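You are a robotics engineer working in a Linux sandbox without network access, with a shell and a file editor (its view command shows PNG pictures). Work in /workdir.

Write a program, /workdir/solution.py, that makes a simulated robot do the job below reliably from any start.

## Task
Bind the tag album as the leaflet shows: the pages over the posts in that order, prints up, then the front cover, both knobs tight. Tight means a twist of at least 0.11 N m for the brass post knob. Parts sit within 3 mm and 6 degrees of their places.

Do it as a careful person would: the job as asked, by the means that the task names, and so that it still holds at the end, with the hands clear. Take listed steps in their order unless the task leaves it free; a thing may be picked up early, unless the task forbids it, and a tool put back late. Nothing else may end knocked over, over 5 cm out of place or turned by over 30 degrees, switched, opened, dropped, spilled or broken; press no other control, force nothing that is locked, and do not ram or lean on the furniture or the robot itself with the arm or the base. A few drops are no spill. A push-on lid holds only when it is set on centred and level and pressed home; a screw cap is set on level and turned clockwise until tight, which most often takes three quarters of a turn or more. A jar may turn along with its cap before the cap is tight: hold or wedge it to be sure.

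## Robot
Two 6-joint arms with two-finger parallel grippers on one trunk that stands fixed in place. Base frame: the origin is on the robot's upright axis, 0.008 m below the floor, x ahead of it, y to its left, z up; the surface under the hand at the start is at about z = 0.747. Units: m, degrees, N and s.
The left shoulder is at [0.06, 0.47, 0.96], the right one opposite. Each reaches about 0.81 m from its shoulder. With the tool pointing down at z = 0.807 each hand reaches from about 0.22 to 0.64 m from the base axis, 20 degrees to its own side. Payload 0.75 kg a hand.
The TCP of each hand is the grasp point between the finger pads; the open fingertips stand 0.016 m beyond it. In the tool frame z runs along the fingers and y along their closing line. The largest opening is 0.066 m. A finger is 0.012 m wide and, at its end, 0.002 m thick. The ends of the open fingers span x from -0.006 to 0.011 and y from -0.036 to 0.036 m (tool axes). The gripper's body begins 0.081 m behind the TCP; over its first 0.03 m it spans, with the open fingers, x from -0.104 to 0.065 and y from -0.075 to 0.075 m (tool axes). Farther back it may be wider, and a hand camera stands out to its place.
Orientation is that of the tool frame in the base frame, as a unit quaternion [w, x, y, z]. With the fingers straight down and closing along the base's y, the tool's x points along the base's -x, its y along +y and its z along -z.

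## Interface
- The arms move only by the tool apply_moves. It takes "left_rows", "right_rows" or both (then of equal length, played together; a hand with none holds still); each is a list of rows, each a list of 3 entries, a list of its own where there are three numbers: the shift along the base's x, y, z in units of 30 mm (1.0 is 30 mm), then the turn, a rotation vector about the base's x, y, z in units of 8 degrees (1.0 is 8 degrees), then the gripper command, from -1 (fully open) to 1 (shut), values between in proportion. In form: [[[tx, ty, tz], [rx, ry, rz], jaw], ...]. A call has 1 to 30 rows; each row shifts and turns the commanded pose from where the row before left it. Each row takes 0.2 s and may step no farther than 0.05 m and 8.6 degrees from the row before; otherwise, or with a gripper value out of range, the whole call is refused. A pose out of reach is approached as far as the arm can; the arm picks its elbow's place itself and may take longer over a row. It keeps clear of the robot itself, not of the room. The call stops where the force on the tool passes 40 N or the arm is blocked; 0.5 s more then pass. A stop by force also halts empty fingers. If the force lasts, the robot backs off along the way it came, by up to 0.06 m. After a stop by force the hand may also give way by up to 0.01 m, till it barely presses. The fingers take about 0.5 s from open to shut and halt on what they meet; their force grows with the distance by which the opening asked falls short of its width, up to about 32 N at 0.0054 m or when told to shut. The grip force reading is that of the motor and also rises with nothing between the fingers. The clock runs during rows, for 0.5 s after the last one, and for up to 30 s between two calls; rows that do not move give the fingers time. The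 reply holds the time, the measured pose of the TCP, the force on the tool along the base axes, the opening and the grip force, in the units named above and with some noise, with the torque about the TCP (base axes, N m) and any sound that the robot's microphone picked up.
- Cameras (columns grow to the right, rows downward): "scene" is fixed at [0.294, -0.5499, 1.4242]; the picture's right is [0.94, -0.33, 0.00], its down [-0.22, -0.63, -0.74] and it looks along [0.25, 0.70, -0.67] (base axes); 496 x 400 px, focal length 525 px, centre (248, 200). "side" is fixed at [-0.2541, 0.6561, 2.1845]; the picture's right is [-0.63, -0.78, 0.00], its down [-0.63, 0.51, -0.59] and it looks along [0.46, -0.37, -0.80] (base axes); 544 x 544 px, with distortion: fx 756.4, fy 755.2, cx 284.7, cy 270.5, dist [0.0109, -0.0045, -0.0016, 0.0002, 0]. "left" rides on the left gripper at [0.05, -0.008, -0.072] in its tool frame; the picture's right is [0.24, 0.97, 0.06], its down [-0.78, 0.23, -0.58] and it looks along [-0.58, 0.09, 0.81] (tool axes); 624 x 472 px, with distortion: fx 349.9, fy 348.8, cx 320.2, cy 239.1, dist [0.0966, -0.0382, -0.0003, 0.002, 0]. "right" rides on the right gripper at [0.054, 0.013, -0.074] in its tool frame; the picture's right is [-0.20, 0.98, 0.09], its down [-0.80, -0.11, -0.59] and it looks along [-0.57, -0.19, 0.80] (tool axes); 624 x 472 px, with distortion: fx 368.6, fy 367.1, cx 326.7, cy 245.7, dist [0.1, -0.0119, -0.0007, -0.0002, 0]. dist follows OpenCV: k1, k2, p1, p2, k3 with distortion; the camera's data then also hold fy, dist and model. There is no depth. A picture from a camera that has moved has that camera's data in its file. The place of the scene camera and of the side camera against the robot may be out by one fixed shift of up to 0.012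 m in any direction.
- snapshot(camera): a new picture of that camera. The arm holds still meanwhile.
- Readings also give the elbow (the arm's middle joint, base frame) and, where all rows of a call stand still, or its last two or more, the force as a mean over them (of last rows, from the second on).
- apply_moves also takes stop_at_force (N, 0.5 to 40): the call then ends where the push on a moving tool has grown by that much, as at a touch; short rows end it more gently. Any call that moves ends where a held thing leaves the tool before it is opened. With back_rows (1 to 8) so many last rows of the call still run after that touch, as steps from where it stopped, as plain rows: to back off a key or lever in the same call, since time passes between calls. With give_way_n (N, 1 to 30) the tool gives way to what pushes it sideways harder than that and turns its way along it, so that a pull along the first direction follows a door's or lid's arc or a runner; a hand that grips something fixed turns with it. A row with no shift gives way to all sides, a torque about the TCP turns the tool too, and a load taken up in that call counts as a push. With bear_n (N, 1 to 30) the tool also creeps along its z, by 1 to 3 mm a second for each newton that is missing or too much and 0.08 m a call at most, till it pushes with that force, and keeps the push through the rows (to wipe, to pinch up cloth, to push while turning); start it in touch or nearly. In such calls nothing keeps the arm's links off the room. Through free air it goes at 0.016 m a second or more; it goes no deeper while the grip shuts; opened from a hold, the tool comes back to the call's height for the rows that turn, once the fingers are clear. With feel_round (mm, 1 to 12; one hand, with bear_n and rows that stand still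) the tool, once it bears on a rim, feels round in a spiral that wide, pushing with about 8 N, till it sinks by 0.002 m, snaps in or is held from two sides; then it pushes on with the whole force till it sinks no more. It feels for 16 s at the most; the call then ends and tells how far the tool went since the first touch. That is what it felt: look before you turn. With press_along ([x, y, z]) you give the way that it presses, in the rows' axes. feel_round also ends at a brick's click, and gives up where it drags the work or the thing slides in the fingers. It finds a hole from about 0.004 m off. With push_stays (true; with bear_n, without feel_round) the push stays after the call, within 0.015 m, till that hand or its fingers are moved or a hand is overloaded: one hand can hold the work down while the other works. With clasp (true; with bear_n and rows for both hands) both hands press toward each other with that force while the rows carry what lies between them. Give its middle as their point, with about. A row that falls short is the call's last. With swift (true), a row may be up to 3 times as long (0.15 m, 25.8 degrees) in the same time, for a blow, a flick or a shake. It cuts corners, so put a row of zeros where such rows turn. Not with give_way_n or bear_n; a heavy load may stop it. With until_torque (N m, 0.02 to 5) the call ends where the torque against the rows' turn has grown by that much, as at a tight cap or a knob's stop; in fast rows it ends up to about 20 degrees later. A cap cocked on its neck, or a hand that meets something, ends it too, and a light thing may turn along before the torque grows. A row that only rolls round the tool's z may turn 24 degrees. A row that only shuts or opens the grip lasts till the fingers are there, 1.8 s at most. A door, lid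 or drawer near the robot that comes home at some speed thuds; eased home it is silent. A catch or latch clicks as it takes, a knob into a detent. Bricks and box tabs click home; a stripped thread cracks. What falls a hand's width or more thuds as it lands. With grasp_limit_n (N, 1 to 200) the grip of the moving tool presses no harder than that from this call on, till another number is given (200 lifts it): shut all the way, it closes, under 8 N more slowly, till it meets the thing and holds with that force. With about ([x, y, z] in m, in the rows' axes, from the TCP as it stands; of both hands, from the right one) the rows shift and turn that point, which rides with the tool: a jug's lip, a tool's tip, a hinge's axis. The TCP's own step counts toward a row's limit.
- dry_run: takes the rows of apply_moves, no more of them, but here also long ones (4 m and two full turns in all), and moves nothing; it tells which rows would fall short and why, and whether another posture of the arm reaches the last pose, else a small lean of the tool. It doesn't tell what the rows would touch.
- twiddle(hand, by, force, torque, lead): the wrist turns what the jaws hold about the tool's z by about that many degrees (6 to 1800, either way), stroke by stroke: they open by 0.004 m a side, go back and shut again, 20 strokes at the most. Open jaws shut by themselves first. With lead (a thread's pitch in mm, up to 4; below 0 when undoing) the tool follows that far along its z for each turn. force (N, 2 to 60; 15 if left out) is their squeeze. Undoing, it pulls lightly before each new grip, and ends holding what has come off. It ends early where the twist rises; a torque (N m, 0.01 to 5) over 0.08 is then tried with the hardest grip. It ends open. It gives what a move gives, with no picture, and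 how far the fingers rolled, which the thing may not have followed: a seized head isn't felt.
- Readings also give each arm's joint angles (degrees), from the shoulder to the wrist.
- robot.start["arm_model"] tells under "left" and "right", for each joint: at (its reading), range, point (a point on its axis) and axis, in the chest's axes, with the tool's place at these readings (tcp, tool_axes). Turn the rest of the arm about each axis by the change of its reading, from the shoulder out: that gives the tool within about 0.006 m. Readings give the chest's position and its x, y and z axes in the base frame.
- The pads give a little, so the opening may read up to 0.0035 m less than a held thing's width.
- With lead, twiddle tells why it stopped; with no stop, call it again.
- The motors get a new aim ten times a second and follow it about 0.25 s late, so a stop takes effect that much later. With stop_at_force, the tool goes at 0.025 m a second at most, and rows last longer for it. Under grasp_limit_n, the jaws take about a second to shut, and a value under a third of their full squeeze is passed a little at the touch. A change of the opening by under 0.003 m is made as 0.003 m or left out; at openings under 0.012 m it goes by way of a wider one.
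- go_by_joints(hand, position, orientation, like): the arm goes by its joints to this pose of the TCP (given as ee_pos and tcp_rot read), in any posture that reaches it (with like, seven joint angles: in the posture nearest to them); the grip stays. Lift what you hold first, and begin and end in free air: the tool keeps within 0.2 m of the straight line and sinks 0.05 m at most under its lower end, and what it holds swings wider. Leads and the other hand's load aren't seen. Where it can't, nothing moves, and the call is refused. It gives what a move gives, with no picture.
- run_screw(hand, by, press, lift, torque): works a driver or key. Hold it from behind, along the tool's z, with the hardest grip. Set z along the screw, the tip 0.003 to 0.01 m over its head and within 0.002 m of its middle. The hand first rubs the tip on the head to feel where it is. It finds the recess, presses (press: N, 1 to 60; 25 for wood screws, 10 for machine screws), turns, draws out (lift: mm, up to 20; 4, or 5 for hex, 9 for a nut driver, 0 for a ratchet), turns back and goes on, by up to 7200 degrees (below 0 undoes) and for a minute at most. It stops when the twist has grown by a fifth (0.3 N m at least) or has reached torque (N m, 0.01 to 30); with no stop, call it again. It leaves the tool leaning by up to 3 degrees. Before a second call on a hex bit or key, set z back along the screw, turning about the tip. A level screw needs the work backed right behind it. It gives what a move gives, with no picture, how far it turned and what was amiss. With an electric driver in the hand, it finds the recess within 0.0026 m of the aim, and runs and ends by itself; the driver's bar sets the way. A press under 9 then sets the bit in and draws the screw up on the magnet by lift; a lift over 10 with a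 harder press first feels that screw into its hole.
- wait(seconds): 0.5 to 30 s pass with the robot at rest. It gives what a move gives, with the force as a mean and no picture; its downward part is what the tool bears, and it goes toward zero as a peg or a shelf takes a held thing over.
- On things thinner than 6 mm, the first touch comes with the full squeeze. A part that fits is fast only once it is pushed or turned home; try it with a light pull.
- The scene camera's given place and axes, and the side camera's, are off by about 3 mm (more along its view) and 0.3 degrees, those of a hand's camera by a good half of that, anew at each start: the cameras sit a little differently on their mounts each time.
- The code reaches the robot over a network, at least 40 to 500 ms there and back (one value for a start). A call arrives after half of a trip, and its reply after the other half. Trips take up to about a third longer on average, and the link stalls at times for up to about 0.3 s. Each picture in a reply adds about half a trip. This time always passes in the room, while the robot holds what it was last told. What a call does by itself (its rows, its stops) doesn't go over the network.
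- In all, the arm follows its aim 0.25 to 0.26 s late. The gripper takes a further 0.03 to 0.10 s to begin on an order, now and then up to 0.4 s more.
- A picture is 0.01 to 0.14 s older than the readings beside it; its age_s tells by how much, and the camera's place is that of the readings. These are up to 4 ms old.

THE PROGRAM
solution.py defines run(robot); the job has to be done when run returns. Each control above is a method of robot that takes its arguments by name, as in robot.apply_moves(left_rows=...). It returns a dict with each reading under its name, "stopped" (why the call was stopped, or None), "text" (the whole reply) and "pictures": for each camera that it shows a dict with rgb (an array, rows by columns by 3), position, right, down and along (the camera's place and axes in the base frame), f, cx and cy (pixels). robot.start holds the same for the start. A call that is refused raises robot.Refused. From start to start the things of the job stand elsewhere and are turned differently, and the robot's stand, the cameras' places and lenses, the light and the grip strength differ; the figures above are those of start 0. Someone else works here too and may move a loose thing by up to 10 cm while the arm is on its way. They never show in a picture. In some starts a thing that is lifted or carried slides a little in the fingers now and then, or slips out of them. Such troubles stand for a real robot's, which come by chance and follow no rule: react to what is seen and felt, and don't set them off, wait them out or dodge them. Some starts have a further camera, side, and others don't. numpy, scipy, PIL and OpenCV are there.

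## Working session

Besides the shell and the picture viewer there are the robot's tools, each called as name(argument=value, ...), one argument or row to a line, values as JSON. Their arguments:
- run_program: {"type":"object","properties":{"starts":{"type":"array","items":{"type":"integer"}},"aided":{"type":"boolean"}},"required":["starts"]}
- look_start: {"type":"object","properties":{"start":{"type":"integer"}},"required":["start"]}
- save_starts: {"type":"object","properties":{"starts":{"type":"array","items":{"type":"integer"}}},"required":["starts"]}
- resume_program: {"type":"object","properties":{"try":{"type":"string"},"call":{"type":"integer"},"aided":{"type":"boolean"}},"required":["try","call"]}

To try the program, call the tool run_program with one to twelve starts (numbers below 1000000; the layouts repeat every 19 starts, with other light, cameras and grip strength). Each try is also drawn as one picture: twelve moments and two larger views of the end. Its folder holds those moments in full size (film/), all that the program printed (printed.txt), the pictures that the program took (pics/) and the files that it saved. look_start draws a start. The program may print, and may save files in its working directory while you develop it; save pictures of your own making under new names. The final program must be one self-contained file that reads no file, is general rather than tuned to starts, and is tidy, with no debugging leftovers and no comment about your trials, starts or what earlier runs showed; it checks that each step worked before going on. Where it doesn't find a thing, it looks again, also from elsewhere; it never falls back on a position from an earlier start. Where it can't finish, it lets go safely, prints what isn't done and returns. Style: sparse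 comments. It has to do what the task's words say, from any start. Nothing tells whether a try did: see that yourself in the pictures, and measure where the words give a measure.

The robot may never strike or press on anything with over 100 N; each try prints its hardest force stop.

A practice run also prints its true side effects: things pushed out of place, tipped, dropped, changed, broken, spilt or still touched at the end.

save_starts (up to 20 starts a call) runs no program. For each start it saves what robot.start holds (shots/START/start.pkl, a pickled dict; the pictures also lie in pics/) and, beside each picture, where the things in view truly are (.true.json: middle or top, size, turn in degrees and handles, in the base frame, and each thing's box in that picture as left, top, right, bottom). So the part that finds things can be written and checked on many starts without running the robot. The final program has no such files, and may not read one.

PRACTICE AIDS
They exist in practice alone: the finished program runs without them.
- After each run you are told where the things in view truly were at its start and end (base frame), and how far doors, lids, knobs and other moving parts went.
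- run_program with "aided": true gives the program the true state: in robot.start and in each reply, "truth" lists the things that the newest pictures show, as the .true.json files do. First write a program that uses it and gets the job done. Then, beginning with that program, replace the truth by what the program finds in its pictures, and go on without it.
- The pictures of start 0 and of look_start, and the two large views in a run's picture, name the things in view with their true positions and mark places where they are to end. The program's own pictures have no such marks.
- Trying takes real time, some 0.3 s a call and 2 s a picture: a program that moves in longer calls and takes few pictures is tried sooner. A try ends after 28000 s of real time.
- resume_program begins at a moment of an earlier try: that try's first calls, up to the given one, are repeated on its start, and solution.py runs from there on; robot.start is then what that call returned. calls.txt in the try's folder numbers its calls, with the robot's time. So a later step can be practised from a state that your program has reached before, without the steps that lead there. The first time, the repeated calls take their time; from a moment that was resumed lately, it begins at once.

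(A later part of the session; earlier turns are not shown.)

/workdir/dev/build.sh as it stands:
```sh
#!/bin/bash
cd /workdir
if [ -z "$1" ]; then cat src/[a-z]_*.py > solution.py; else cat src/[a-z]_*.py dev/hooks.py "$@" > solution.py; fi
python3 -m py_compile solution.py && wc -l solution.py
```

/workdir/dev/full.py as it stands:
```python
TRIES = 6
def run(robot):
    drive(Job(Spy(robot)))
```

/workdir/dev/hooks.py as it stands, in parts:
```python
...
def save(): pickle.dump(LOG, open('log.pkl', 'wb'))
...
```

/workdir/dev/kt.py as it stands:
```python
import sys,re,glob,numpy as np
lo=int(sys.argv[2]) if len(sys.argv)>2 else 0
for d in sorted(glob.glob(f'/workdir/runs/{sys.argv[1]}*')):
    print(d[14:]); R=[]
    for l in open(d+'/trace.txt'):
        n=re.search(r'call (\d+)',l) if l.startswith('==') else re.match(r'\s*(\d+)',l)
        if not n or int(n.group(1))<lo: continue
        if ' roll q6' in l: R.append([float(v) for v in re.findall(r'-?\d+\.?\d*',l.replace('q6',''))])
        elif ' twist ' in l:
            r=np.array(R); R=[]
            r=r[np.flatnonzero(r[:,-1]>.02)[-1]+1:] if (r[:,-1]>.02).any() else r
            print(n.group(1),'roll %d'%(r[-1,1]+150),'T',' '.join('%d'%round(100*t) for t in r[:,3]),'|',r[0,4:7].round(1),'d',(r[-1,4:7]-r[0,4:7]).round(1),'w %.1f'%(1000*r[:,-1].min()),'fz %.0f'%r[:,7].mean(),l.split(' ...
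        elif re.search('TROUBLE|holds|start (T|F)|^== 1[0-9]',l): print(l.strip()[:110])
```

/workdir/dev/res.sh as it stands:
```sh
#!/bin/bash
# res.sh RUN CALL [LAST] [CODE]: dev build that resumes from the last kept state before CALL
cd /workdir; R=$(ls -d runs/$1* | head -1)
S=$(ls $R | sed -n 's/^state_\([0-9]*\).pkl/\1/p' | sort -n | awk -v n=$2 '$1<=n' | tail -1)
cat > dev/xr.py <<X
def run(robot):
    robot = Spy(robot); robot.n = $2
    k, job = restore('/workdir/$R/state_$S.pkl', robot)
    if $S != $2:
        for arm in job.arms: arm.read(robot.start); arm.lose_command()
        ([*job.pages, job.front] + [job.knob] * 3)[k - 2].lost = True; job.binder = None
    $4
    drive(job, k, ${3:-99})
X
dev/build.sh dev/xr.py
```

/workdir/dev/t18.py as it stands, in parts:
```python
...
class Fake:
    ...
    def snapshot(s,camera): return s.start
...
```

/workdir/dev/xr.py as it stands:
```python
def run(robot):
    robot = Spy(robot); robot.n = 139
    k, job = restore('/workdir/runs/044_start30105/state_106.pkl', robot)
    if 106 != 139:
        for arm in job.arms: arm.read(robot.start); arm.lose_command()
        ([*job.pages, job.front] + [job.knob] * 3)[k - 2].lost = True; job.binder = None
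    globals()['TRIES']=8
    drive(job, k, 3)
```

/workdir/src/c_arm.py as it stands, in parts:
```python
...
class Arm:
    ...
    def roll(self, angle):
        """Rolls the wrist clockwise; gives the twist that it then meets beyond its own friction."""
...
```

```bash
cd /workdir && dev/build.sh dev/full.py
```

```text
1943 solution.py
```

run_program(
  starts=[30119,30112],
  aided=true,
)

```text
start 30119: the program ran to its end; ended at 1112 s after 807 calls; force stops 0; side effects: none; picture: runs/049_start30119/film.png
truly, at the start (base frame, m): album back cover middle [0.515, -0.041, 0.764], turned 46.0 degrees; blue album page middle [0.625, 0.159, 0.758], turned 74.0 degrees; yellow album page middle [0.612, -0.149, 0.757], turned 94.0 degrees; red album page middle [0.617, 0.269, 0.758], turned 111.0 degrees; green album page middle [0.616, -0.25, 0.757], turned 123.0 degrees; pink album page middle [0.496, 0.153, 0.758], turned 75.0 degrees; purple album page middle [0.486, -0.252, 0.757], turned -82.0 degrees; orange album page middle [0.48, -0.156, 0.757], turned -91.0 degrees; album front cover middle [0.493, 0.251, 0.758], turned -56.0 degrees; brass post knob middle [0.587, -0.326, 0.754], turned 51.0 degrees; brass post knob middle [0.509, -0.349, 0.754], turned -73.0 degrees; cover board middle [0.55, -0.239, 0.747], turned -87.0 degrees; page board middle [0.552, 0.207, 0.748], turned -85.0 degrees
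truly, at the end (base frame, m): album back cover middle [0.286, 0.001, 0.764], turned 1.0 degrees; blue album page middle [0.285, 0.004, 0.747], turned 1.0 degrees; yellow album page middle [0.286, 0.004, 0.751], turned 1.0 degrees; red album page middle [0.285, 0.005, 0.756], turned 1.0 degrees; green album page middle [0.286, 0.005, 0.76], turned 1.0 degrees; pink album page middle [0.285, 0.004, 0.764], turned 1.0 degrees; purple album page middle [0.286, 0.004, 0.769], turned 1.0 degrees; orange album page middle [0.285, 0.005, 0.773], turned 1.0 degrees; album front cover middle [0.285, 0.0, 0.778], turned 1.0 degrees; brass post knob middle [0.267, 0.031, 0.787], turned 8.0 degrees; brass post knob middle [0.268, -0.03, 0.787], turned -89.0 degrees; cover board middle [0.55, -0.239, 0.747], turned -87.0 degrees; page board middle [0.552, 0.208, 0.748], turned -85.0 degrees; yellow t-shirt middle [0.378, -0.709, 0.768], its own corners (two of the hem, then the upper outer ends) [[0.441, -0.725, 0.742], [0.41, -0.639, 0.742], [0.379, -0.612, 0.741], [0.424, -0.79, 0.741]], the middle of its top edge [0.278, -0.691, 0.742], 20% lying open
32 s 0.974
36 blyeregrpipuor
329 TROUBLE a knob has moved ['fetch', 'take', 'seize']
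551 twist 0.090 l 12 steps 29.0
567 twist 0.199 l 3 steps 29.1
798 twist 0.177 r 6 steps 29.2
807 DONE

start 30112: the program ran to its end; ended at 1397 s after 849 calls; force stops 0; side effects: none; picture: runs/049_start30112/film.png
truly, at the start (base frame, m): album back cover middle [0.514, -0.048, 0.77], turned -38.0 degrees; blue album page middle [0.66, -0.184, 0.763], turned 85.0 degrees; yellow album page middle [0.51, -0.264, 0.763], turned -81.0 degrees; red album page middle [0.639, 0.159, 0.761], turned -78.0 degrees; green album page middle [0.489, 0.14, 0.761], turned 87.0 degrees; pink album page middle [0.625, 0.253, 0.761], turned -59.0 degrees; purple album page middle [0.52, -0.178, 0.763], turned -83.0 degrees; orange album page middle [0.658, -0.276, 0.763], turned 104.0 degrees; album front cover middle [0.478, 0.236, 0.762], turned -70.0 degrees; brass post knob middle [0.631, -0.333, 0.76], turned -175.0 degrees; brass post knob middle [0.51, -0.319, 0.76], turned 35.0 degrees; cover board middle [0.581, -0.258, 0.752], turned -94.0 degrees; page board middle [0.552, 0.198, 0.751], turned -84.0 degrees
truly, at the end (base frame, m): album back cover middle [0.281, 0.0, 0.77], turned -1.0 degrees; blue album page middle [0.281, 0.005, 0.752], turned 0.0 degrees; yellow album page middle [0.281, 0.004, 0.756], turned 0.0 degrees; red album page middle [0.281, 0.004, 0.761], turned -1.0 degrees; green album page middle [0.281, 0.003, 0.766], turned -1.0 degrees; pink album page middle [0.281, 0.004, 0.771], turned -1.0 degrees; purple album page middle [0.28, 0.005, 0.775], turned -1.0 degrees; orange album page middle [0.281, 0.004, 0.78], turned -1.0 degrees; album front cover middle [0.28, 0.0, 0.785], turned -1.0 degrees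; brass post knob middle [0.261, -0.033, 0.795], turned 30.0 degrees; brass post knob middle [0.262, 0.033, 0.795], turned -124.0 degrees; page board middle [0.552, 0.198, 0.751], turned -84.0 degrees; cover board middle [0.581, -0.258, 0.752], turned -94.0 degrees; yellow t-shirt middle [0.413, -0.724, 0.772], its own corners (two of the hem, then the upper outer ends) [[0.476, -0.739, 0.746], [0.443, -0.654, 0.746], [0.412, -0.628, 0.745], [0.461, -0.804, 0.745]], the middle of its top edge [0.312, -0.709, 0.746], 20% lying open
32 s 1.062
36 blyeregrpipuor
157 TROUBLE the fingers do not get down beside the red page ['fetch', 'take', 'seize']
160 TROUBLE the red page has moved ['carry', 'take', 'seize']
357 TROUBLE a knob has moved ['fetch', 'take', 'seize']
573 twist 0.194 l 2 steps 27.1
840 twist 0.180 r 2 steps 27.1
849 DONE
```

```bash
cd /workdir && cp final_v1.py solution.py && python3 dev/kt.py 049 380 | cut -c1-200; grep -h peek runs/049*/trace.txt | cut -c1-260
```

```text
049_start30112
437 roll 300 T 1 2 3 4 3 0 3 4 0 0 3 2 1 0 | [271.3  34.5 791.4] d [-1.1 -0.1 -0.5] w 16.8 fz 1 -0.027
460 roll 300 T 5 2 3 5 5 5 -1 5 3 1 5 4 6 4 | [269.8  33.7 792.5] d [ 1.2  0.2 -0.8] w 16.8 fz 1 0.006
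478 roll 300 T 2 4 1 3 3 3 4 1 5 0 2 5 3 3 | [269.8  33.5 791.1] d [ 1.1  0.7 -0.6] w 16.5 fz 1 -0.004
496 roll 300 T 2 3 0 6 6 0 7 4 4 3 5 6 6 3 | [270.1  34.6 790.4] d [ 0.2  0.1 -0.5] w 16.5 fz 0 -0.003
519 roll 300 T 1 2 4 2 6 7 6 3 6 3 6 2 3 -2 | [270.1  34.4 792.3] d [-0.1 -0.1 -0.8] w 16.8 fz 1 -0.050
537 roll 300 T -1 1 1 0 4 -1 0 0 4 5 5 1 1 4 | [269.9  34.2 790.7] d [ 0.1  0.2 -0.2] w 16.8 fz -0 0.007
560 roll 300 T 5 -2 -1 2 4 4 0 3 4 1 3 2 3 6 | [268.7  35.1 791.2] d [ 0.4  0.2 -0.5] w 16.8 fz 1 0.025
571 roll 135 T 2 1 4 7 5 24 24 | [269.3  34.8 790.6] d [ 0.   0.5 -0.1] w 16.8 fz 1 0.208
573 roll 143 T 27 18 | [269.3  35.1 790.6] d [-0.   0.4  0. ] w 16.8 fz 0 0.194
== 11 screwing the second knob on call 580 clock 987.9
682 roll 300 T 6 4 6 8 -3 -2 -1 2 4 -2 3 3 7 2 | [267.6 -31.2 791.3] d [-1.4  0.8 -0.7] w 16.5 fz 3 -0.012
705 roll 300 T 4 6 6 6 3 5 2 4 4 4 2 1 -1 -1 | [267.1 -31.4 793.1] d [-1.6  0.1 -0.7] w 16.5 fz 3 -0.039
723 roll 300 T 3 -3 5 4 -2 4 1 0 -2 3 5 1 5 -1 | [266.  -31.8 791.6] d [-0.9  0.  -0.2] w 16.5 fz 1 -0.037
747 roll 301 T 2 0 3 7 -1 6 1 1 1 -6 -1 -3 1 3 | [265.7 -31.9 791.5] d [-1.3  0.2 -0.5] w 16.5 fz 1 0.002
772 roll 300 T 4 0 4 1 5 -1 -1 -2 2 5 2 3 6 3 | [264.2 -32.7 791.6] d [ 0.6 -0.1 -0.5] w 16.8 fz 1 0.000
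797 roll 300 T 4 2 3 -1 -1 5 0 3 4 6 5 0 6 2 | [264.6 -32.5 790.5] d [-0.2 -0.4 -0.7] w 16.8 fz 1 -0.004
819 roll 300 T 6 7 0 6 1 6 -3 2 3 -2 5 2 3 6 | [264.8 -32.  792.2] d [-0.4  0.5 -0.7] w 16.8 fz 5 0.038
838 roll 135 T 7 4 5 -2 4 10 16 | [264.  -32.6 790.9] d [ 0.5  0.7 -0.2] w 16.8 fz 0 0.078
840 roll 143 T 18 23 | [264.5 -31.9 790.7] d [-0.  -0.1 -0. ] w 16.8 fz 1 0.180
== 12 clearing the hands call 847 clock 1391.5
049_start30119
398 roll 300 T 1 3 1 6 4 5 3 3 0 8 3 1 -1 2 | [273.8  31.9 785.5] d [ 0.8  0.4 -0.2] w 15.6 fz 4 -0.012
420 roll 300 T -1 6 5 2 3 -1 -2 2 1 1 1 -2 4 0 | [274.2  33.2 785. ] d [-0.8 -0.4 -0.4] w 15.6 fz 1 -0.017
442 roll 304 T 2 -1 6 4 1 1 2 3 3 3 1 4 1 8 5 | [273.4  33.1 784.4] d [-0.3 -0.1 -0.5] w 15.6 fz 1 0.038
465 roll 300 T -2 -6 2 8 2 -2 3 1 4 2 1 5 2 7 2 | [273.2  33.1 784.4] d [-0.5 -0.1 -0.4] w 15.6 fz 0 0.005
489 roll 300 T 4 -4 5 7 1 2 0 -3 5 5 2 0 0 5 | [272.8  31.7 787.1] d [ 1.5  0.4 -0.6] w 15.6 fz 3 0.032
508 roll 300 T 7 -2 3 4 8 1 5 1 0 5 10 5 3 2 7 | [272.7  33.  784.3] d [-0.   0.2 -0.5] w 15.6 fz -0 0.046
529 roll 289 T 3 5 5 8 8 6 6 3 3 4 3 6 15 18 | [272.6  32.  786.4] d [ 1.2  0.7 -0.6] w 15.2 fz 3 0.126
551 roll 48 T 6 6 4 9 10 8 11 10 8 12 11 3 | [272.5  33.7 785.6] d [ 0.6 -0.1 -0.1] w 15.6 fz 1 0.090
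567 roll 11 T 13 21 24 | [272.9  32.4 785.9] d [-0.  -0.5  0.1] w 15.2 fz 3 0.199
== 11 screwing the second knob on call 574 clock 818.7
664 roll 300 T 3 1 3 1 3 1 2 -2 6 3 1 -4 -3 2 | [272.6 -30.3 785.6] d [-1.   0.3 -1. ] w 15.2 fz 2 0.002
682 roll 300 T 6 2 5 2 4 5 2 4 5 4 0 1 4 1 | [271.9 -30.4 784.2] d [-0.8 -0.2 -0.5] w 15.2 fz 1 -0.017
700 roll 301 T 3 6 1 1 7 0 2 0 4 6 4 -1 7 2 | [270.8 -30.6 783.8] d [ 0.1 -0.1 -0.4] w 15.2 fz 0 -0.005
724 roll 300 T 4 -3 3 1 -2 5 3 3 3 1 3 6 -1 0 | [271.1 -30.7 785.3] d [-0.  -0.1 -0.7] w 15.2 fz 1 -0.028
748 roll 300 T 1 0 2 2 5 4 -2 0 4 5 3 6 -1 -1 | [272.1 -30.2 785.4] d [-1.7  0.1 -0.5] w 15.2 fz 2 -0.033
766 roll 300 T 4 6 5 3 -1 -1 5 -1 3 0 8 2 3 3 | [270.5 -31.  784.2] d [-0.5  0.1 -0.7] w 15.2 fz 0 0.005
785 roll 292 T 2 6 5 9 7 2 0 -3 2 -1 -2 4 2 23 21 | [270.2 -31.  783.4] d [-0.5  0.1 -0.4] w 15.2 fz 1 0.206
798 roll 23 T 14 12 4 10 15 25 | [269.4 -31.3 784.9] d [-0.2  0.1 -0.1] w 15.2 fz 1 0.177
== 12 clearing the hands call 805 clock 1106.6
   574 peek [([0.631, -0.333, 0.76], -175.0, 0), ([0.266, 0.034, 0.795], -124.0, 0)] [([0.285, 0.001, 0.77], -1.0, 0)] [([0.284, 0.002, 0.785], -1.0, 0)]
   841 peek [([0.261, -0.033, 0.795], 31.0, 0), ([0.262, 0.033, 0.795], -124.0, 0)] [([0.281, 0.0, 0.77], -1.0, 0)] [([0.28, 0.0, 0.785], -1.0, 0)]
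   552 peek [([0.27, 0.032, 0.787], 7.0, 0), ([0.509, -0.349, 0.754], -73.0, 0)] [([0.289, 0.002, 0.764], 1.0, 0)] [([0.288, 0.002, 0.778], 1.0, 0)]
   568 peek [([0.271, 0.032, 0.787], 7.0, 0), ([0.509, -0.349, 0.754], -73.0, 0)] [([0.289, 0.002, 0.764], 0.0, 0)] [([0.288, 0.002, 0.778], 0.0, 0)]
   799 peek [([0.267, 0.031, 0.787], 8.0, 0), ([0.268, -0.03, 0.787], -89.0, 0)] [([0.286, 0.001, 0.764], 1.0, 0)] [([0.285, 0.0, 0.778], 1.0, 0)]
```

```bash
cd /workdir && python3 - <<'E'
import numpy as np
L=[l.split() for l in open('runs/048_start30119/calls.txt')]
t=np.array([float(l[1]) for l in L]); n=np.array([int(l[0]) for l in L]); d=np.diff(t,prepend=0)
s=''
for k in range(424,874):
    s+=('\n%d: '%n[k] if d[k]>2.6 else '')+'%.1f '%d[k]
print(s)
E
for r in 040 041 042 044; do grep -h " steps " runs/${r}*/trace.txt | awk '{printf "%s%s/%s ", $4,$3,$5} END{print ""}'; done
```

```text
1.2 1.2 1.1 0.8 0.8 0.8 0.9 0.8 0.9 0.8 0.8 0.9 0.8 0.8 0.8 0.8 1.1 1.2 1.4 1.7 1.4 1.4 1.7 1.6 1.5 1.0 0.8 0.9 0.8 0.8 0.9 0.9 0.8 0.8 0.9 0.8 0.8 0.8 0.9 1.0 1.2 1.5 1.6 1.4 1.3 1.4 1.6 1.3 1.0 0.9 0.8 0.8 0.9 0.8 0.8 0.8 0.9 0.8 0.8 0.8 0.9 0.8 1.0 1.3 1.4 1.7 1.6 1.7 1.6 1.4 1.3 1.0 0.8 0.9 0.8 0.8 0.8 0.9 0.8 0.8 0.8 1.0 0.9 1.0 0.8 1.1 1.2 1.2 0.9 0.8 0.8 0.8 0.9 0.8 0.8 0.8 0.9 0.8 0.8 0.9 0.8 1.0 1.2 1.1 0.9 0.8 0.8 0.8 0.8 0.9 0.8 0.8 0.8 0.9 0.8 0.8 0.9 1.0 1.2 1.1 0.8 0.9 0.8 0.8 0.9 0.8 0.8 0.9 0.8 0.9 0.8 0.8 0.9 1.0 1.2 1.4 1.7 1.4 1.1 0.8 0.8 0.9 0.8 0.9 0.9 0.8 0.8 0.8 0.9 0.9 0.9 0.8 1.0 1.2 1.5 1.6 1.7 1.6 1.6 1.5 1.2 1.1 0.8 0.8 0.8 0.9 0.8 1.0 0.8 0.9 0.8 0.8 0.9 0.8 0.8 1.1 1.3 1.0 0.8 1.0 0.9 0.8 0.8 0.9 0.8 0.9 0.8 0.8 0.8 0.9 0.8 1.1 1.2 1.0 0.9 0.8 0.8 0.8 0.9 0.9 1.0 0.9 1.0 0.8 0.8 0.9 0.9 1.0 1.3 1.1 0.8 0.8 1.0 0.8 0.8 0.8 0.9 0.9 0.8 0.8 0.9 0.8 0.9 1.0 1.3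 1.1 0.8 1.0 0.8 0.9 0.8 0.8 0.8 0.9 0.9 1.0 1.0 1.0 0.9 1.0 1.3 1.0 0.8 0.8 0.9 0.8 0.8 0.9 0.8 0.8 0.9 0.8 0.8 1.1 0.8 1.0 1.7 
682: 2.8 1.9 2.1 1.4 
686: 5.9 0.1 
688: 6.6 0.1 1.3 1.6 0.2 1.7 2.0 1.3 1.8 
697: 3.5 0.1 1.4 2.2 1.2 1.7 1.7 1.7 1.4 1.2 1.1 0.9 0.9 0.9 0.8 0.9 0.9 1.0 0.9 0.8 0.9 0.9 0.8 0.9 0.9 0.9 0.8 0.8 1.0 
726: 3.4 1.0 0.8 0.8 1.0 1.0 0.9 1.0 0.8 0.8 0.9 0.9 0.9 0.8 1.0 0.8 0.8 1.1 
744: 3.4 1.1 0.8 0.8 1.0 0.8 0.8 0.8 1.1 0.8 0.8 1.0 0.9 0.9 0.9 0.8 0.9 1.0 
762: 3.4 1.4 1.7 1.6 1.5 1.4 1.0 1.1 0.8 0.8 0.8 0.9 0.8 0.9 0.9 0.8 0.9 0.8 0.9 0.9 0.8 0.9 1.0 
785: 3.4 1.1 0.8 0.8 0.9 0.8 1.0 0.8 0.9 0.8 0.8 0.8 0.9 0.8 0.9 0.8 0.8 1.0 1.5 1.0 0.9 0.8 0.8 1.1 1.6 
810: 3.1 1.5 2.0 
813: 3.7 
814: 3.2 0.2 
816: 3.3 0.2 
818: 3.6 0.1 
820: 3.9 0.1 
822: 3.7 0.2 1.3 1.6 0.1 2.0 1.2 1.1 0.1 2.5 
832: 6.7 1.2 0.2 1.3 1.5 1.6 1.6 1.7 1.6 0.9 0.1 1.7 1.2 0.1 1.7 1.5 1.6 1.6 1.6 1.7 0.9 0.1 
854: 3.5 0.9 1.0 
857: 3.3 
858: 3.2 0.1 2.5 0.1 1.4 1.5 1.6 0.1 2.2 2.0 1.3 1.4 
870: 3.4 0.2 1.7 1.9 1.2 
l0.057/12 l0.199/3 r0.175/2 l0.184/2 r0.172/2 l0.187/3 r0.269/2 l0.157/12 l0.201/4 r0.195/5 
l0.182/3 r0.200/2 l0.197/4 r0.184/11 l0.264/2 r0.198/2 l0.184/7 r0.193/2 l0.250/9 r0.213/2 l0.192/3 r0.193/6 l0.221/2 r0.189/10 
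l0.155/12 l0.185/7 r0.168/11 r0.146/10 l0.250/2 r0.235/2 l0.175/4 r0.220/2 l0.042/12 l0.276/2 r0.211/2 l0.193/6 r0.170/10 l0.041/12 l0.151/12 l0.145/12 r0.162/12 r0.154/12 l0.059/12 l0.121/12 l0.231/2 r0.189/2 
l0.099/12 l0.082/12 l0.051/12 l0.182/4 r0.225/4 l0.044/12 l0.171/2 r0.183/2 l0.191/8 r0.184/8 l0.098/12 l0.093/12 l0.181/8 r0.175/10 l0.178/2 r0.231/2 l0.204/3 r0.171/9 l0.103/4 l0.143/6 l0.179/5 r0.179/3 
```

```bash
cd /workdir && cat > dev/t92.py <<'E'
import sys,re,glob,numpy as np
for d in sorted(sum([glob.glob(f'/workdir/runs/{r}*') for r in sys.argv[1:]],[])):
    R=[]; cover=0
    for l in open(d+'/trace.txt'):
        if ' roll q6' in l: R.append([float(v) for v in re.findall(r'-?\d+\.?\d*',l.replace('q6',''))])
        elif ' twist ' in l:
            r=np.array(R); R=[]
            r=r[np.flatnonzero(r[:,-1]>.02)[-1]+1:] if (r[:,-1]>.02).any() else r
            if 'cover' in l: cover=float(l.split()[-1]); pre=r[-2:,3]
            else:
                print(d[23:],l.split()[0],l.split()[3],'F',l.split()[-1],'q6 %4d'%r[0,1],'h %.1f'%(r[0,6]-cover),'w %.1f'%(1000*r[:,-1].mean()),l.split()[2],'' if pre is None else '(%d %d)'%tuple(np.rint(100*pre)),' '.join('%d'%round(100*t) for t in r[:,3])); pre=None
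E
python3 dev/t92.py 042 044 049
```

```text
20001 528 l F 21.0 q6  -33 h 5.2 w 16.0 0.155 (12 14) 14 14 9 8 7 17 18 7 15 13 5 6
20001 546 l F 20.9 q6 -146 h 5.2 w 16.0 0.185  11 10 6 8 14 21 20
20001 766 r F 21.2 q6  -33 h 4.1 w 16.0 0.168 (17 18) 22 16 12 11 11 6 11 13 21 17 22
20001 785 r F 21.0 q6 -147 h 6.5 w 16.0 0.146  20 15 8 11 8 4 12 18 13 17
20002 546 l F 32.7 q6  -55 h 4.0 w 15.7 0.250 (19 29) 25 27
20002 798 r F 33.1 q6  -51 h 5.4 w 15.6 0.235 (20 24) 26 26
20004 580 l F 22.2 q6  -33 h 4.4 w 17.0 0.175 (8 7) 14 13 18 19
20004 819 r F 21.8 q6   -6 h 4.0 w 17.0 0.220 (16 16) 21 28
20006 518 l F 33.3 q6 -147 h 5.0 w 17.1 0.042 (9 8) 1 4 4 4 5 5 3 7 4 6 7 4
20006 527 l F 33.5 q6  -99 h 5.0 w 16.8 0.276 (25 26) 29 31
20006 746 r F 33.1 q6  -55 h 4.7 w 16.8 0.211 (18 15) 21 25
20007 501 l F 22.3 q6   99 h 4.3 w 15.6 0.193 (9 17) 13 15 16 19 20 24
20007 773 r F 21.6 q6  125 h 4.7 w 15.7 0.170 (14 13) 18 15 11 13 6 8 9 16 18 20
20008 496 l F 22.5 q6 -147 h 5.2 w 15.5 0.041 (9 8) 5 7 4 -1 -1 4 3 -1 -1 5 5 7
20008 563 l F 22.0 q6   33 h 5.7 w 15.5 0.151 (16 14) 14 11 11 8 7 6 12 17 17 16 9 14
20008 582 l F 22.0 q6 -147 h 4.1 w 15.5 0.145  17 14 17 11 10 7 13 16 17 14 14 13
20008 851 r F 22.3 q6   55 h 4.4 w 15.5 0.162 (13 11) 17 20 18 15 9 8 5 7 8 16 16 15
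20008 873 r F 22.2 q6 -147 h 4.3 w 15.5 0.154  13 17 10 14 7 8 6 15 18 18 12 12
20016 489 l F 33.3 q6  -32 h 4.9 w 15.4 0.059 (8 9) 6 7 7 5 7 2 6 4 8 8 8 6
20016 563 l F 33.1 q6  -77 h 4.4 w 15.7 0.121 (9 13) 12 9 11 9 11 10 12 13 14 14 13 15
20016 575 l F 32.9 q6 -147 h 5.1 w 15.7 0.231  27 23
20016 812 r F 32.3 q6   81 h 6.2 w 15.7 0.189 (25 24) 24 20
30101 473 l F 33.3 q6   99 h 5.4 w 16.6 0.099 (8 5) -2 5 4 8 6 10 10 8 6 7 6 2
30101 489 l F 33.2 q6 -147 h 4.5 w 16.6 0.082  6 5 6 1 6 10 2 5 2 -2 2 8
30101 505 l F 32.8 q6 -147 h 4.3 w 16.4 0.051  6 2 5 4 6 0 4 0 6 4 4 5
30101 616 l F 33.1 q6   99 h 4.4 w 16.6 0.182 (14 10) 11 17 19 21
30101 837 r F 32.9 q6 -120 h 6.0 w 16.6 0.225 (11 14) 18 16 21 27
30102 457 l F 28.9 q6  100 h 5.7 w 15.8 0.044 (9 6) 2 6 4 0 2 1 5 3 6 4 3 2
30102 585 l F 28.8 q6  -98 h 3.4 w 15.8 0.171 (12 18) 18 18
30102 809 r F 29.0 q6  -99 h 4.2 w 15.8 0.183 (15 13) 18 22
30103 518 l F 33.0 q6   77 h 4.7 w 16.3 0.191 (11 15) 16 4 12 13 13 17 20 25
30103 741 r F 33.2 q6   99 h 4.2 w 16.3 0.184 (13 8) 20 12 17 14 19 20 14 29
30104 503 l F 25.8 q6  -33 h 4.2 w 14.9 0.098 (7 6) 5 6 9 10 7 8 11 9 10 11 7 8
30104 527 l F 25.7 q6 -146 h 4.7 w 14.9 0.093  4 7 7 6 8 9 3 4 11 9 10 6
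30104 539 l F 26.0 q6 -147 h 4.6 w 15.0 0.181  10 9 11 2 10 12 21 17
30104 769 r F 26.3 q6   33 h 5.4 w 14.9 0.175 (16 16) 18 15 16 16 10 4 7 16 20 21
30106 531 l F 32.7 q6  -99 h 4.7 w 16.9 0.178 (9 14) 17 22
30106 735 r F 33.1 q6  -77 h 5.0 w 16.9 0.231 (17 20) 24 28
30107 556 l F 33.5 q6 -120 h 5.3 w 15.4 0.204 (10 17) 13 22 23
30107 759 r F 32.5 q6 -121 h 6.2 w 15.4 0.171 (11 9) 13 15 16 15 7 9 11 16 22
30108 491 l F 28.0 q6  -73 h 5.0 w 14.4 0.103 (18 19) 10 4 8 17
30108 501 l F 27.9 q6 -146 h 5.0 w 14.6 0.143  7 13 14 18 15 4
30108 513 l F 28.3 q6 -146 h 6.4 w 14.7 0.179  4 14 16 22 18
30108 692 r F 27.4 q6  -99 h 4.7 w 14.6 0.179 (17 18) 15 20 21
30112 573 l F 27.1 q6  -11 h 5.0 w 16.9 0.194 (24 24) 27 18
30112 840 r F 27.1 q6  -11 h 4.7 w 16.8 0.180 (10 16) 18 23
30119 551 l F 29.0 q6 -147 h 6.3 w 15.6 0.090 (15 18) 6 6 4 9 10 8 11 10 8 12 11 3
30119 567 l F 29.1 q6 -147 h 6.6 w 15.2 0.199  13 21 24
30119 798 r F 29.2 q6 -146 h 5.9 w 15.4 0.177 (23 21) 14 12 4 10 15 25
```

```bash
cd /workdir && sed -n 801,810p runs/048_start30119/calls.txt && cat > solution.py <<'E'
import numpy as np
from scipy.spatial.transform import Rotation
def run(robot):
    r = robot.start
    def z(r): return Rotation.from_quat(np.roll(r['left_tcp_rot'], -1)).as_matrix()[:, 2]
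    def tq(r): return -z(r) @ r['left_ft_torque']
    def show(tag, r):
        T = [tq(r)] + [tq(robot.wait(seconds=0.5)) for _ in range(7)]
        t = robot.snapshot(camera='left').get('truth') or []
        k = [x.get('yaw') for x in t if 'knob' in x['name'] and x['centre'][0] < 0.35]
        b = [x.get('yaw') for x in t if 'back' in x['name']]
        print(tag, 'q6', r['left_joint angles'][-1], 'first %.2f mean %.3f' % (T[0], np.mean(T)), 'knob', k, 'album', b)
    show('as left', r)
    for a in [4] * 6 + [-4] * 14:
        r = robot.apply_moves(left_rows=[[[0, 0, 0], (z(r) * a / 8).tolist(), 1]])
        show(a, r)
E
```

```text
801 1050.5 s apply_moves
802 1051.5 s apply_moves
803 1053.0 s apply_moves
804 1054.0 s apply_moves
805 1054.9 s apply_moves
806 1055.7 s apply_moves
807 1056.5 s apply_moves
808 1057.6 s apply_moves
809 1059.2 s apply_moves
810 1062.3 s apply_moves
```

resume_program(
  try="048_start30119",
  call=806,
  aided=true,
)

```text
start 30119: the program ran to its end; ended at 1241 s after 188 calls; force stops 0; side effects: tj back is still touched; tj knob0 is still touched; picture: runs/050_start30119/film.png
truly, at the start (base frame, m): album back cover middle [0.515, -0.041, 0.764], turned 46.0 degrees; blue album page middle [0.625, 0.159, 0.758], turned 74.0 degrees; yellow album page middle [0.612, -0.149, 0.757], turned 94.0 degrees; red album page middle [0.617, 0.269, 0.758], turned 111.0 degrees; green album page middle [0.616, -0.25, 0.757], turned 123.0 degrees; pink album page middle [0.496, 0.153, 0.758], turned 75.0 degrees; purple album page middle [0.486, -0.252, 0.757], turned -82.0 degrees; orange album page middle [0.48, -0.156, 0.757], turned -91.0 degrees; album front cover middle [0.493, 0.251, 0.758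], turned -56.0 degrees; brass post knob middle [0.587, -0.326, 0.754], turned 51.0 degrees; brass post knob middle [0.509, -0.349, 0.754], turned -73.0 degrees; cover board middle [0.55, -0.239, 0.747], turned -87.0 degrees; page board middle [0.552, 0.207, 0.748], turned -85.0 degrees
truly, at the end (base frame, m): album back cover middle [0.287, 0.003, 0.764], turned -3.0 degrees; blue album page middle [0.287, 0.007, 0.747], turned -3.0 degrees; yellow album page middle [0.287, 0.008, 0.752], turned -2.0 degrees; red album page middle [0.287, 0.008, 0.756], turned -3.0 degrees; green album page middle [0.287, 0.008, 0.76], turned -2.0 degrees; pink album page middle [0.287, 0.007, 0.765], turned -3.0 degrees; purple album page middle [0.286, 0.007, 0.769], turned -2.0 degrees; orange album page middle [0.287, 0.008, 0.773], turned -1.0 degrees; album front cover middle [0.286, 0.004, 0.778], turned -1.0 degrees; brass post knob middle [0.27, 0.034, 0.787], turned 22.0 degrees; brass post knob middle [0.509, -0.349, 0.754], turned -73.0 degrees; cover board middle [0.55, -0.239, 0.747], turned -87.0 degrees; page board middle [0.552, 0.207, 0.748], turned -85.0 degrees
as left q6 143.1 first 0.20 mean 0.166 knob [18.0] album [-3.0]
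4 q6 139.1 first 0.15 mean 0.136 knob [17.0] album [-3.0]
4 q6 135.0 first 0.09 mean 0.093 knob [17.0] album [-3.0]
4 q6 130.8 first 0.09 mean 0.077 knob [17.0] album [-3.0]
4 q6 126.9 first 0.11 mean 0.098 knob [17.0] album [-3.0]
4 q6 122.8 first 0.23 mean 0.130 knob [17.0] album [-3.0]
4 q6 118.9 first 0.21 mean 0.177 knob [16.0] album [-3.0]
-4 q6 121.4 first -0.12 mean -0.048 knob [17.0] album [-3.0]
-4 q6 124.7 first -0.20 mean -0.113 knob [17.0] album [-3.0]
-4 q6 129.2 first -0.27 mean -0.106 knob [18.0] album [-3.0]
-4 q6 132.7 first -0.31 mean -0.145 knob [19.0] album [-3.0]
-4 q6 136.8 first -0.25 mean -0.147 knob [20.0] album [-3.0]
-4 q6 141.5 first -0.06 mean -0.026 knob [20.0] album [-3.0]
-4 q6 145.3 first -0.06 mean -0.080 knob [20.0] album [-3.0]
-4 q6 149.6 first -0.11 mean -0.060 knob [20.0] album [-3.0]
-4 q6 152.9 first -0.19 mean -0.100 knob [21.0] album [-3.0]
-4 q6 157.0 first -0.18 mean -0.130 knob [22.0] album [-3.0]
-4 q6 161.9 first -0.02 mean 0.028 knob [22.0] album [-3.0]
-4 q6 165.9 first -0.01 mean 0.023 knob [22.0] album [-3.0]
-4 q6 169.8 first -0.05 mean -0.009 knob [22.0] album [-3.0]
-4 q6 173.3 first -0.10 mean -0.085 knob [22.0] album [-3.0]
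```

```bash
cd /workdir && cp solution.py dev/probe_tight.py && cp final_v1.py solution.py
```

```text
(no output)
```

```bash
cd /workdir && ls runs/049_start30112/state_* | tail -20 | tr '\n' ' ' && dev/res.sh 049_start30112 847 12 "job.attempt(job.fasten, 0); job.attempt(job.fasten, 1)"
```

```text
runs/049_start30112/state_103.pkl runs/049_start30112/state_127.pkl runs/049_start30112/state_184.pkl runs/049_start30112/state_2.pkl runs/049_start30112/state_208.pkl runs/049_start30112/state_231.pkl runs/049_start30112/state_261.pkl runs/049_start30112/state_305.pkl runs/049_start30112/state_32.pkl runs/049_start30112/state_332.pkl runs/049_start30112/state_36.pkl runs/049_start30112/state_580.pkl runs/049_start30112/state_847.pkl 1948 solution.py
```

resume_program(
  try="049_start30112",
  call=847,
  aided=true,
)

```text
start 30112: the program ran to its end; ended at 1627 s after 145 calls; force stops 0; side effects: none; picture: runs/051_start30112/film.png
truly, at the start (base frame, m): album back cover middle [0.514, -0.048, 0.77], turned -38.0 degrees; blue album page middle [0.66, -0.184, 0.763], turned 85.0 degrees; yellow album page middle [0.51, -0.264, 0.763], turned -81.0 degrees; red album page middle [0.639, 0.159, 0.761], turned -78.0 degrees; green album page middle [0.489, 0.14, 0.761], turned 87.0 degrees; pink album page middle [0.625, 0.253, 0.761], turned -59.0 degrees; purple album page middle [0.52, -0.178, 0.763], turned -83.0 degrees; orange album page middle [0.658, -0.276, 0.763], turned 104.0 degrees; album front cover middle [0.478, 0.236, 0.762], turned -70.0 degrees; brass post knob middle [0.631, -0.333, 0.76], turned -175.0 degrees; brass post knob middle [0.51, -0.319, 0.76], turned 35.0 degrees; cover board middle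 [0.581, -0.258, 0.752], turned -94.0 degrees; page board middle [0.552, 0.198, 0.751], turned -84.0 degrees
truly, at the end (base frame, m): album back cover middle [0.272, -0.001, 0.77], turned -3.0 degrees; blue album page middle [0.272, 0.004, 0.752], turned -3.0 degrees; yellow album page middle [0.272, 0.004, 0.756], turned -3.0 degrees; red album page middle [0.272, 0.003, 0.761], turned -3.0 degrees; green album page middle [0.272, 0.002, 0.766], turned -3.0 degrees; pink album page middle [0.272, 0.003, 0.771], turned -3.0 degrees; purple album page middle [0.271, 0.004, 0.775], turned -3.0 degrees; orange album page middle [0.272, 0.003, 0.78], turned -3.0 degrees; album front cover middle [0.271, 0.0, 0.785], turned -3.0 degrees; brass post knob middle [0.25, -0.032, 0.795], turned 13.0 degrees; brass post knob middle [0.254, 0.033, 0.795], turned -160.0 degrees; page board middle [0.552, 0.198, 0.751], turned -84.0 degrees; cover board middle [0.581, -0.258, 0.752], turned -94.0 degrees; yellow t-shirt middle [0.413, -0.724, 0.772], its own corners (two of the hem, then the upper outer ends) [[0.476, -0.739, 0.746], [0.443, -0.654, 0.746], [0.412, -0.628, 0.745], [0.461, -0.804, 0.745]], the middle of its top edge [0.312, -0.709, 0.746], 20% lying open
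883 twist 0.170 l 12 steps 27.2
894 twist 0.192 l 6 steps 27.9
931 TROUBLE the right arm was stopped: stopped in row 1 (right hand): the held thi ['run_down', 'roll', 'play']
969 twist 0.123 r 4 steps 26.9
983 twist 0.190 r 5 steps 27.0
992 DONE
```

```bash
cd /workdir && cp final_v1.py solution.py && grep -h "roll\|peek\|twist\|TROUBLE" runs/051*/trace.txt | cut -c1-220
```

```text
   865 roll q6 -150 lag -0.41 T 0.01 [267.4   29.69 808.55] -0.6 0.0361
   870 roll q6 -129 lag 1.34 T 0.16 [264.66  34.57 792.59] 2.7 0.0171
   871 roll q6 -125 lag 0.76 T 0.14 [264.64  34.77 792.49] 2.9 0.0171
   871 twist 0.133 idle 0.030 l cover 785.8
   872 roll q6 -121 lag 0.75 T 0.22 [264.55  34.56 792.45] 7.1 0.0171
   873 roll q6 -117 lag 0.66 T 0.12 [264.67  34.5  792.48] 6.7 0.0171
   874 roll q6 -113 lag 0.78 T 0.18 [265.02  34.83 792.47] 3.4 0.0171
   875 roll q6 -109 lag 0.63 T 0.11 [264.98  34.89 792.45] 1.3 0.0168
   876 roll q6 -105 lag 0.58 T 0.13 [265.29  35.11 792.33] 2.0 0.0168
   877 roll q6 -101 lag 0.97 T 0.16 [265.32  35.1  792.13] 7.8 0.0168
   878 roll q6 -97 lag 1.28 T 0.22 [265.37  35.06 792.02] 3.5 0.0168
   879 roll q6 -93 lag 1.14 T 0.18 [265.1   35.02 791.99] 1.2 0.0171
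   880 roll q6 -89 lag 1.07 T 0.22 [265.23  34.92 791.97] 3.8 0.0171
   881 roll q6 -85 lag 0.99 T 0.10 [265.17  34.87 791.9 ] 5.0 0.0171
   882 roll q6 -81 lag 0.87 T 0.15 [264.63  34.61 791.92] 1.9 0.0171
   883 roll q6 -77 lag 0.49 T 0.04 [264.28  34.7  791.84] 2.3 0.0168
883 twist 0.170 l 12 steps 27.2
   884 peek [([0.258, -0.032, 0.795], 29.0, 0), ([0.261, 0.034, 0.795], -159.0, 0)] [([0.279, 0.0, 0.77], -3.0, 0)] [([0.278, 0.001, 0.785], -3.0, 0)]
   885 roll q6 -77 lag -0.63 T -0.07 [264.14  34.67 791.83] 2.5 0.0168
   887 roll q6 -149 lag -0.65 T 0.03 [264.2   35.06 790.78] 1.3 0.0358
   889 roll q6 -147 lag 1.28 T 0.22 [264.45  35.07 790.82] 2.7 0.0171
   890 roll q6 -143 lag 0.87 T 0.12 [264.55  35.29 790.87] 1.6 0.0171
   891 roll q6 -139 lag 0.83 T 0.09 [264.58  35.5  790.81] 2.2 0.0171
   892 roll q6 -135 lag 1.16 T 0.16 [264.69  35.55 790.8 ] 2.0 0.0168
   893 roll q6 -132 lag 1.48 T 0.18 [264.54  35.04 790.81] 4.3 0.0168
   894 roll q6 -128 lag 1.55 T 0.26 [264.61  34.96 790.84] 4.8 0.0168
894 twist 0.192 l 6 steps 27.9
   895 peek [([0.258, -0.032, 0.795], 29.0, 0), ([0.261, 0.034, 0.795], -159.0, 0)] [([0.279, 0.0, 0.77], -2.0, 0)] [([0.278, 0.001, 0.785], -2.0, 0)]
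   896 roll q6 -127 lag 0.44 T 0.11 [264.59  34.89 790.7 ] 4.6 0.0168
   919 roll q6 -150 lag -0.41 T -0.00 [259.87 -27.05 805.87] 1.7 0.0361
   928 roll q6 -129 lag 1.05 T 0.08 [262.48 -31.11 790.44] 1.5 0.0165
   929 roll q6 -107 lag 0.54 T -0.01 [265.69 -33.02 790.28] 3.5 0.014
   930 roll q6 -86 lag 1.58 T 0.15 [266.77 -36.23 789.97] 4.9 0.0112
931 TROUBLE the right arm was stopped: stopped in row 1 (right hand): the held thi ['run_down', 'roll', 'play']
   954 roll q6 -150 lag -0.34 T 0.03 [255.93 -27.24 806.46] -1.8 0.0361
   964 roll q6 -130 lag 1.58 T 0.17 [254.96 -32.03 790.59] 2.0 0.0174
   965 roll q6 -125 lag 1.27 T 0.18 [254.89 -32.04 790.58] 2.1 0.0171
   965 twist 0.148 idle 0.027 r cover 785.7
   966 roll q6 -121 lag 1.06 T 0.14 [255.05 -32.01 790.6 ] 4.0 0.0171
   967 roll q6 -117 lag 0.96 T 0.09 [255.52 -31.85 790.59] 2.7 0.0168
   968 roll q6 -113 lag 0.78 T 0.11 [255.94 -31.92 790.76] 3.5 0.0168
   969 roll q6 -109 lag 1.25 T 0.19 [255.98 -31.96 790.68] 3.6 0.0168
969 twist 0.123 r 4 steps 26.9
   970 peek [([0.251, -0.033, 0.795], 13.0, 0), ([0.255, 0.033, 0.795], -160.0, 0)] [([0.273, -0.001, 0.77], -3.0, 0)] [([0.272, 0.0, 0.785], -3.0, 0)]
   971 roll q6 -109 lag 0.08 T 0.06 [256.01 -31.97 790.66] 1.9 0.0168
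   973 roll q6 -149 lag -0.52 T -0.02 [253.71 -32.84 789.26] 1.8 0.0358
   979 roll q6 -147 lag 1.01 T 0.11 [254.88 -30.9  790.58] 1.3 0.0168
   980 roll q6 -143 lag 0.93 T 0.15 [254.92 -30.93 790.56] 1.1 0.0168
   981 roll q6 -139 lag 1.34 T 0.17 [255.02 -30.93 790.5 ] 1.6 0.0168
   982 roll q6 -136 lag 1.73 T 0.22 [254.99 -30.96 790.49] 2.4 0.0168
   983 roll q6 -131 lag 1.43 T 0.21 [255.48 -30.96 790.45] 3.2 0.0171
983 twist 0.190 r 5 steps 27.0
   984 peek [([0.25, -0.032, 0.795], 13.0, 0), ([0.254, 0.033, 0.795], -160.0, 0)] [([0.272, -0.001, 0.77], -4.0, 0)] [([0.271, 0.0, 0.785], -4.0, 0)]
   985 roll q6 -131 lag 0.21 T 0.05 [255.49 -30.97 790.45] 4.4 0.0168
```

```bash
cd /workdir && grep " roll " runs/049_start30112/trace.txt | awk '$1>558 && $1<578' && cat > solution.py <<'E'
import numpy as np, pickle
from scipy.spatial.transform import Rotation
def run(robot):
    r = robot.start; out = []; cmd = 0
    def z(r): return Rotation.from_quat(np.roll(r['left_tcp_rot'], -1)).as_matrix()[:, 2]
    def tq(r): return -z(r) @ r['left_ft_torque']
    for a in [2.5] * 84 + [-2.5] * 70:
        r = robot.apply_moves(left_rows=[[[0, 0, 0], (z(r) * a / 8).tolist(), 1]]); cmd += a
        s = robot.snapshot(camera='left'); t = s.get('truth') or []
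        g = lambda n: next(([x.get('yaw'), *x['centre']] for x in t if n in x['name'] and x['centre'][0] < 0.35), [np.nan] * 4)
        out.append([cmd, r['left_joint angles'][-1], tq(r), tq(s) if 'left_ft_torque' in s else np.nan, r['left_grip_width'], *r['left_wrist_force'], *g('knob'), *g('back'), *g('front'), *r['left_ee_pos']])
        if r['stopped'] or 'sound' in r['text']: print(cmd, r['stopped'], r['text'][-200:])
        if r['left_grip_width'] < 0.012: break
    np.save('ramp.npy', np.array(out, float)); print([x for x in t if 'knob' in x['name']])
E
```

```text
   559 roll q6 135 lag 1.16 T 0.03 [269.01  35.26 790.85] 0.2 0.0168
   560 roll q6 150 lag 0.69 T 0.06 [269.11  35.33 790.7 ] 0.2 0.0168
   561 roll q6 150 lag -0.14 T -0.05 [269.08  35.32 790.63] 3.0 0.0168
   563 roll q6 -149 lag -0.59 T 0.03 [269.65  34.74 790.71] 1.9 0.0358
   565 roll q6 -128 lag 0.80 T 0.02 [269.29  34.75 790.59] 0.8 0.0168
   566 roll q6 -107 lag 1.10 T 0.01 [269.33  34.72 790.61] 0.1 0.0168
   567 roll q6 -85 lag 1.32 T 0.04 [269.1   34.83 790.56] 0.8 0.0168
   568 roll q6 -63 lag 0.84 T 0.07 [269.15  34.92 790.48] 1.2 0.0168
   569 roll q6 -41 lag 0.91 T 0.05 [269.22  35.04 790.59] 1.2 0.0168
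   570 roll q6 -19 lag 1.53 T 0.24 [269.38  35.21 790.57] 0.2 0.0168
   571 roll q6 -15 lag 1.05 T 0.24 [269.3   35.24 790.54] 0.1 0.0168
   572 roll q6 -11 lag 1.24 T 0.27 [269.3   35.12 790.58] -0.3 0.0168
   573 roll q6 -7 lag 0.92 T 0.18 [269.29  35.48 790.6 ] 0.8 0.0171
   575 roll q6 -6 lag -0.26 T 0.04 [269.25  35.65 790.53] 0.5 0.0171
```

resume_program(
  try="049_start30112",
  call=568,
  aided=true,
)

```text
start 30112: the program ran to its end; ended at 1055 s after 108 calls; force stops 0; side effects: tj back is still touched; tj knob1 is still touched; picture: runs/052_start30112/film.png
truly, at the start (base frame, m): album back cover middle [0.514, -0.048, 0.77], turned -38.0 degrees; blue album page middle [0.66, -0.184, 0.763], turned 85.0 degrees; yellow album page middle [0.51, -0.264, 0.763], turned -81.0 degrees; red album page middle [0.639, 0.159, 0.761], turned -78.0 degrees; green album page middle [0.489, 0.14, 0.761], turned 87.0 degrees; pink album page middle [0.625, 0.253, 0.761], turned -59.0 degrees; purple album page middle [0.52, -0.178, 0.763], turned -83.0 degrees; orange album page middle [0.658, -0.276, 0.763], turned 104.0 degrees; album front cover middle [0.478, 0.236, 0.762], turned -70.0 degrees; brass post knob middle [0.631, -0.333, 0.76], turned -175.0 degrees; brass post knob middle [0.51, -0.319, 0.76], turned 35.0 degrees; cover board middle [0.581, -0.258, 0.752], turned -94.0 degrees; page board middle [0.552, 0.198, 0.751], turned -84.0 degrees
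truly, at the end (base frame, m): album back cover middle [0.284, 0.001, 0.77], turned 0.0 degrees; blue album page middle [0.284, 0.006, 0.752], turned 1.0 degrees; yellow album page middle [0.284, 0.005, 0.756], turned 1.0 degrees; red album page middle [0.284, 0.005, 0.761], turned 0.0 degrees; green album page middle [0.284, 0.004, 0.766], turned 0.0 degrees; pink album page middle [0.284, 0.005, 0.771], turned 1.0 degrees; purple album page middle [0.283, 0.005, 0.775], turned 0.0 degrees; orange album page middle [0.284, 0.004, 0.78], turned 0.0 degrees; album front cover middle [0.283, 0.001, 0.785], turned 0.0 degrees; brass post knob middle [0.631, -0.333, 0.76], turned -175.0 degrees; brass post knob middle [0.264, 0.033, 0.795], turned -128.0 degrees; page board middle [0.552, 0.198, 0.751], turned -84.0 degrees; cover board middle [0.581, -0.258, 0.752], turned -94.0 degrees
[{'name': 'brass post knob', 'centre': [0.631, -0.333, 0.76], 'size': [0.018, 0.018, 0.015], 'yaw': -175.0, 'tilt': 0, 'foot_top_z': [0.752, 0.767]}, {'name': 'brass post knob', 'centre': [0.264, 0.033, 0.795], 'size': [0.018, 0.018, 0.015], 'yaw': -128.0, 'tilt': 0, 'foot_top_z': [0.788, 0.803]}]
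```

```bash
cd /workdir && cp solution.py dev/probe_ramp.py && cp final_v1.py solution.py && cat > dev/t93.py <<'E'
import numpy as np,glob,sys
A=np.load(glob.glob(f'runs/{sys.argv[1]}*/ramp.npy')[0])
lag=A[:,0]+A[:,1]-A[0,0]-A[0,1]
for a,l in zip(A,lag): print('%.0f:k%d T%d/%d L%.1f w%.1f'%(a[0],a[8]-a[12],100*a[2],100*np.nan_to_num(a[3]),l,a[4]*1e3),end=' | ')
E
python3 dev/t93.py 052
```

```text
2:k-78 T6/0 L0.0 w16.8 | 5:k-80 T7/0 L0.0 w16.8 | 8:k-83 T5/0 L-0.5 w16.8 | 10:k-85 T6/0 L0.0 w16.8 | 12:k-88 T4/0 L-0.3 w16.8 | 15:k-90 T8/0 L-0.3 w16.8 | 18:k-93 T8/0 L-0.4 w16.8 | 20:k-95 T7/0 L-0.3 w16.8 | 22:k-98 T7/0 L-0.3 w16.8 | 25:k-100 T8/0 L-0.3 w16.8 | 28:k-103 T8/0 L-0.6 w16.8 | 30:k-105 T14/0 L-0.1 w16.8 | 32:k-107 T17/0 L-0.2 w16.8 | 35:k-110 T17/0 L-0.1 w16.8 | 38:k-112 T11/0 L-0.2 w16.8 | 40:k-115 T18/0 L-0.2 w16.8 | 42:k-117 T19/0 L-0.2 w16.8 | 45:k-119 T23/0 L0.1 w16.8 | 48:k-120 T22/0 L0.0 w16.8 | 50:k-122 T23/0 L-0.1 w16.8 | 52:k-122 T22/0 L-0.3 w17.1 | 55:k-123 T21/0 L-0.5 w17.1 | 58:k-123 T24/0 L-0.3 w17.1 | 60:k-123 T17/0 L-0.7 w17.1 | 62:k-123 T13/0 L-0.7 w17.1 | 65:k-123 T10/0 L-0.9 w17.1 | 68:k-123 T6/0 L-1.1 w17.1 | 70:k-123 T9/0 L-0.7 w16.8 | 72:k-123 T7/0 L-0.8 w16.8 | 75:k-123 T9/0 L-1.3 w16.8 | 78:k-123 T23/0 L-0.7 w16.8 | 80:k-124 T27/0 L-0.4 w16.8 | 82:k-125 T30/0 L-0.5 w16.8 | 85:k-126 T28/0 L-0.4 w16.8 | 88:k-127 T25/0 L-0.4 w16.8 | 90:k-127 T21/0 L-0.6 w17.1 | 92:k-127 T24/0 L-0.8 w17.1 | 95:k-127 T8/0 L-1.3 w17.1 | 98:k-127 T10/0 L-1.6 w16.8 | 100:k-127 T10/0 L-1.4 w16.8 | 102:k-127 T17/0 L-1.5 w16.5 | 105:k-128 T15/0 L-1.4 w16.5 | 108:k-128 T17/0 L-1.4 w16.8 | 110:k-129 T17/0 L-1.6 w16.8 | 112:k-128 T-6/0 L-2.4 w16.2 | 115:k-128 T10/0 L-2.0 w16.0 | 118:k-128 T-1/0 L-2.4 w15.4 | 120:k-128 T0/0 L-2.4 w15.1 | 122:k-128 T4/0 L-2.2 w15.1 | 125:k-128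 T12/0 L-1.8 w14.8 | 128:k-128 T7/0 L-2.2 w14.3 | 130:k-128 T10/0 L-2.4 w12.6 | 132:k-128 T14/0 L-1.8 w12.3 | 135:k-128 T9/0 L-2.2 w11.8 | 
```

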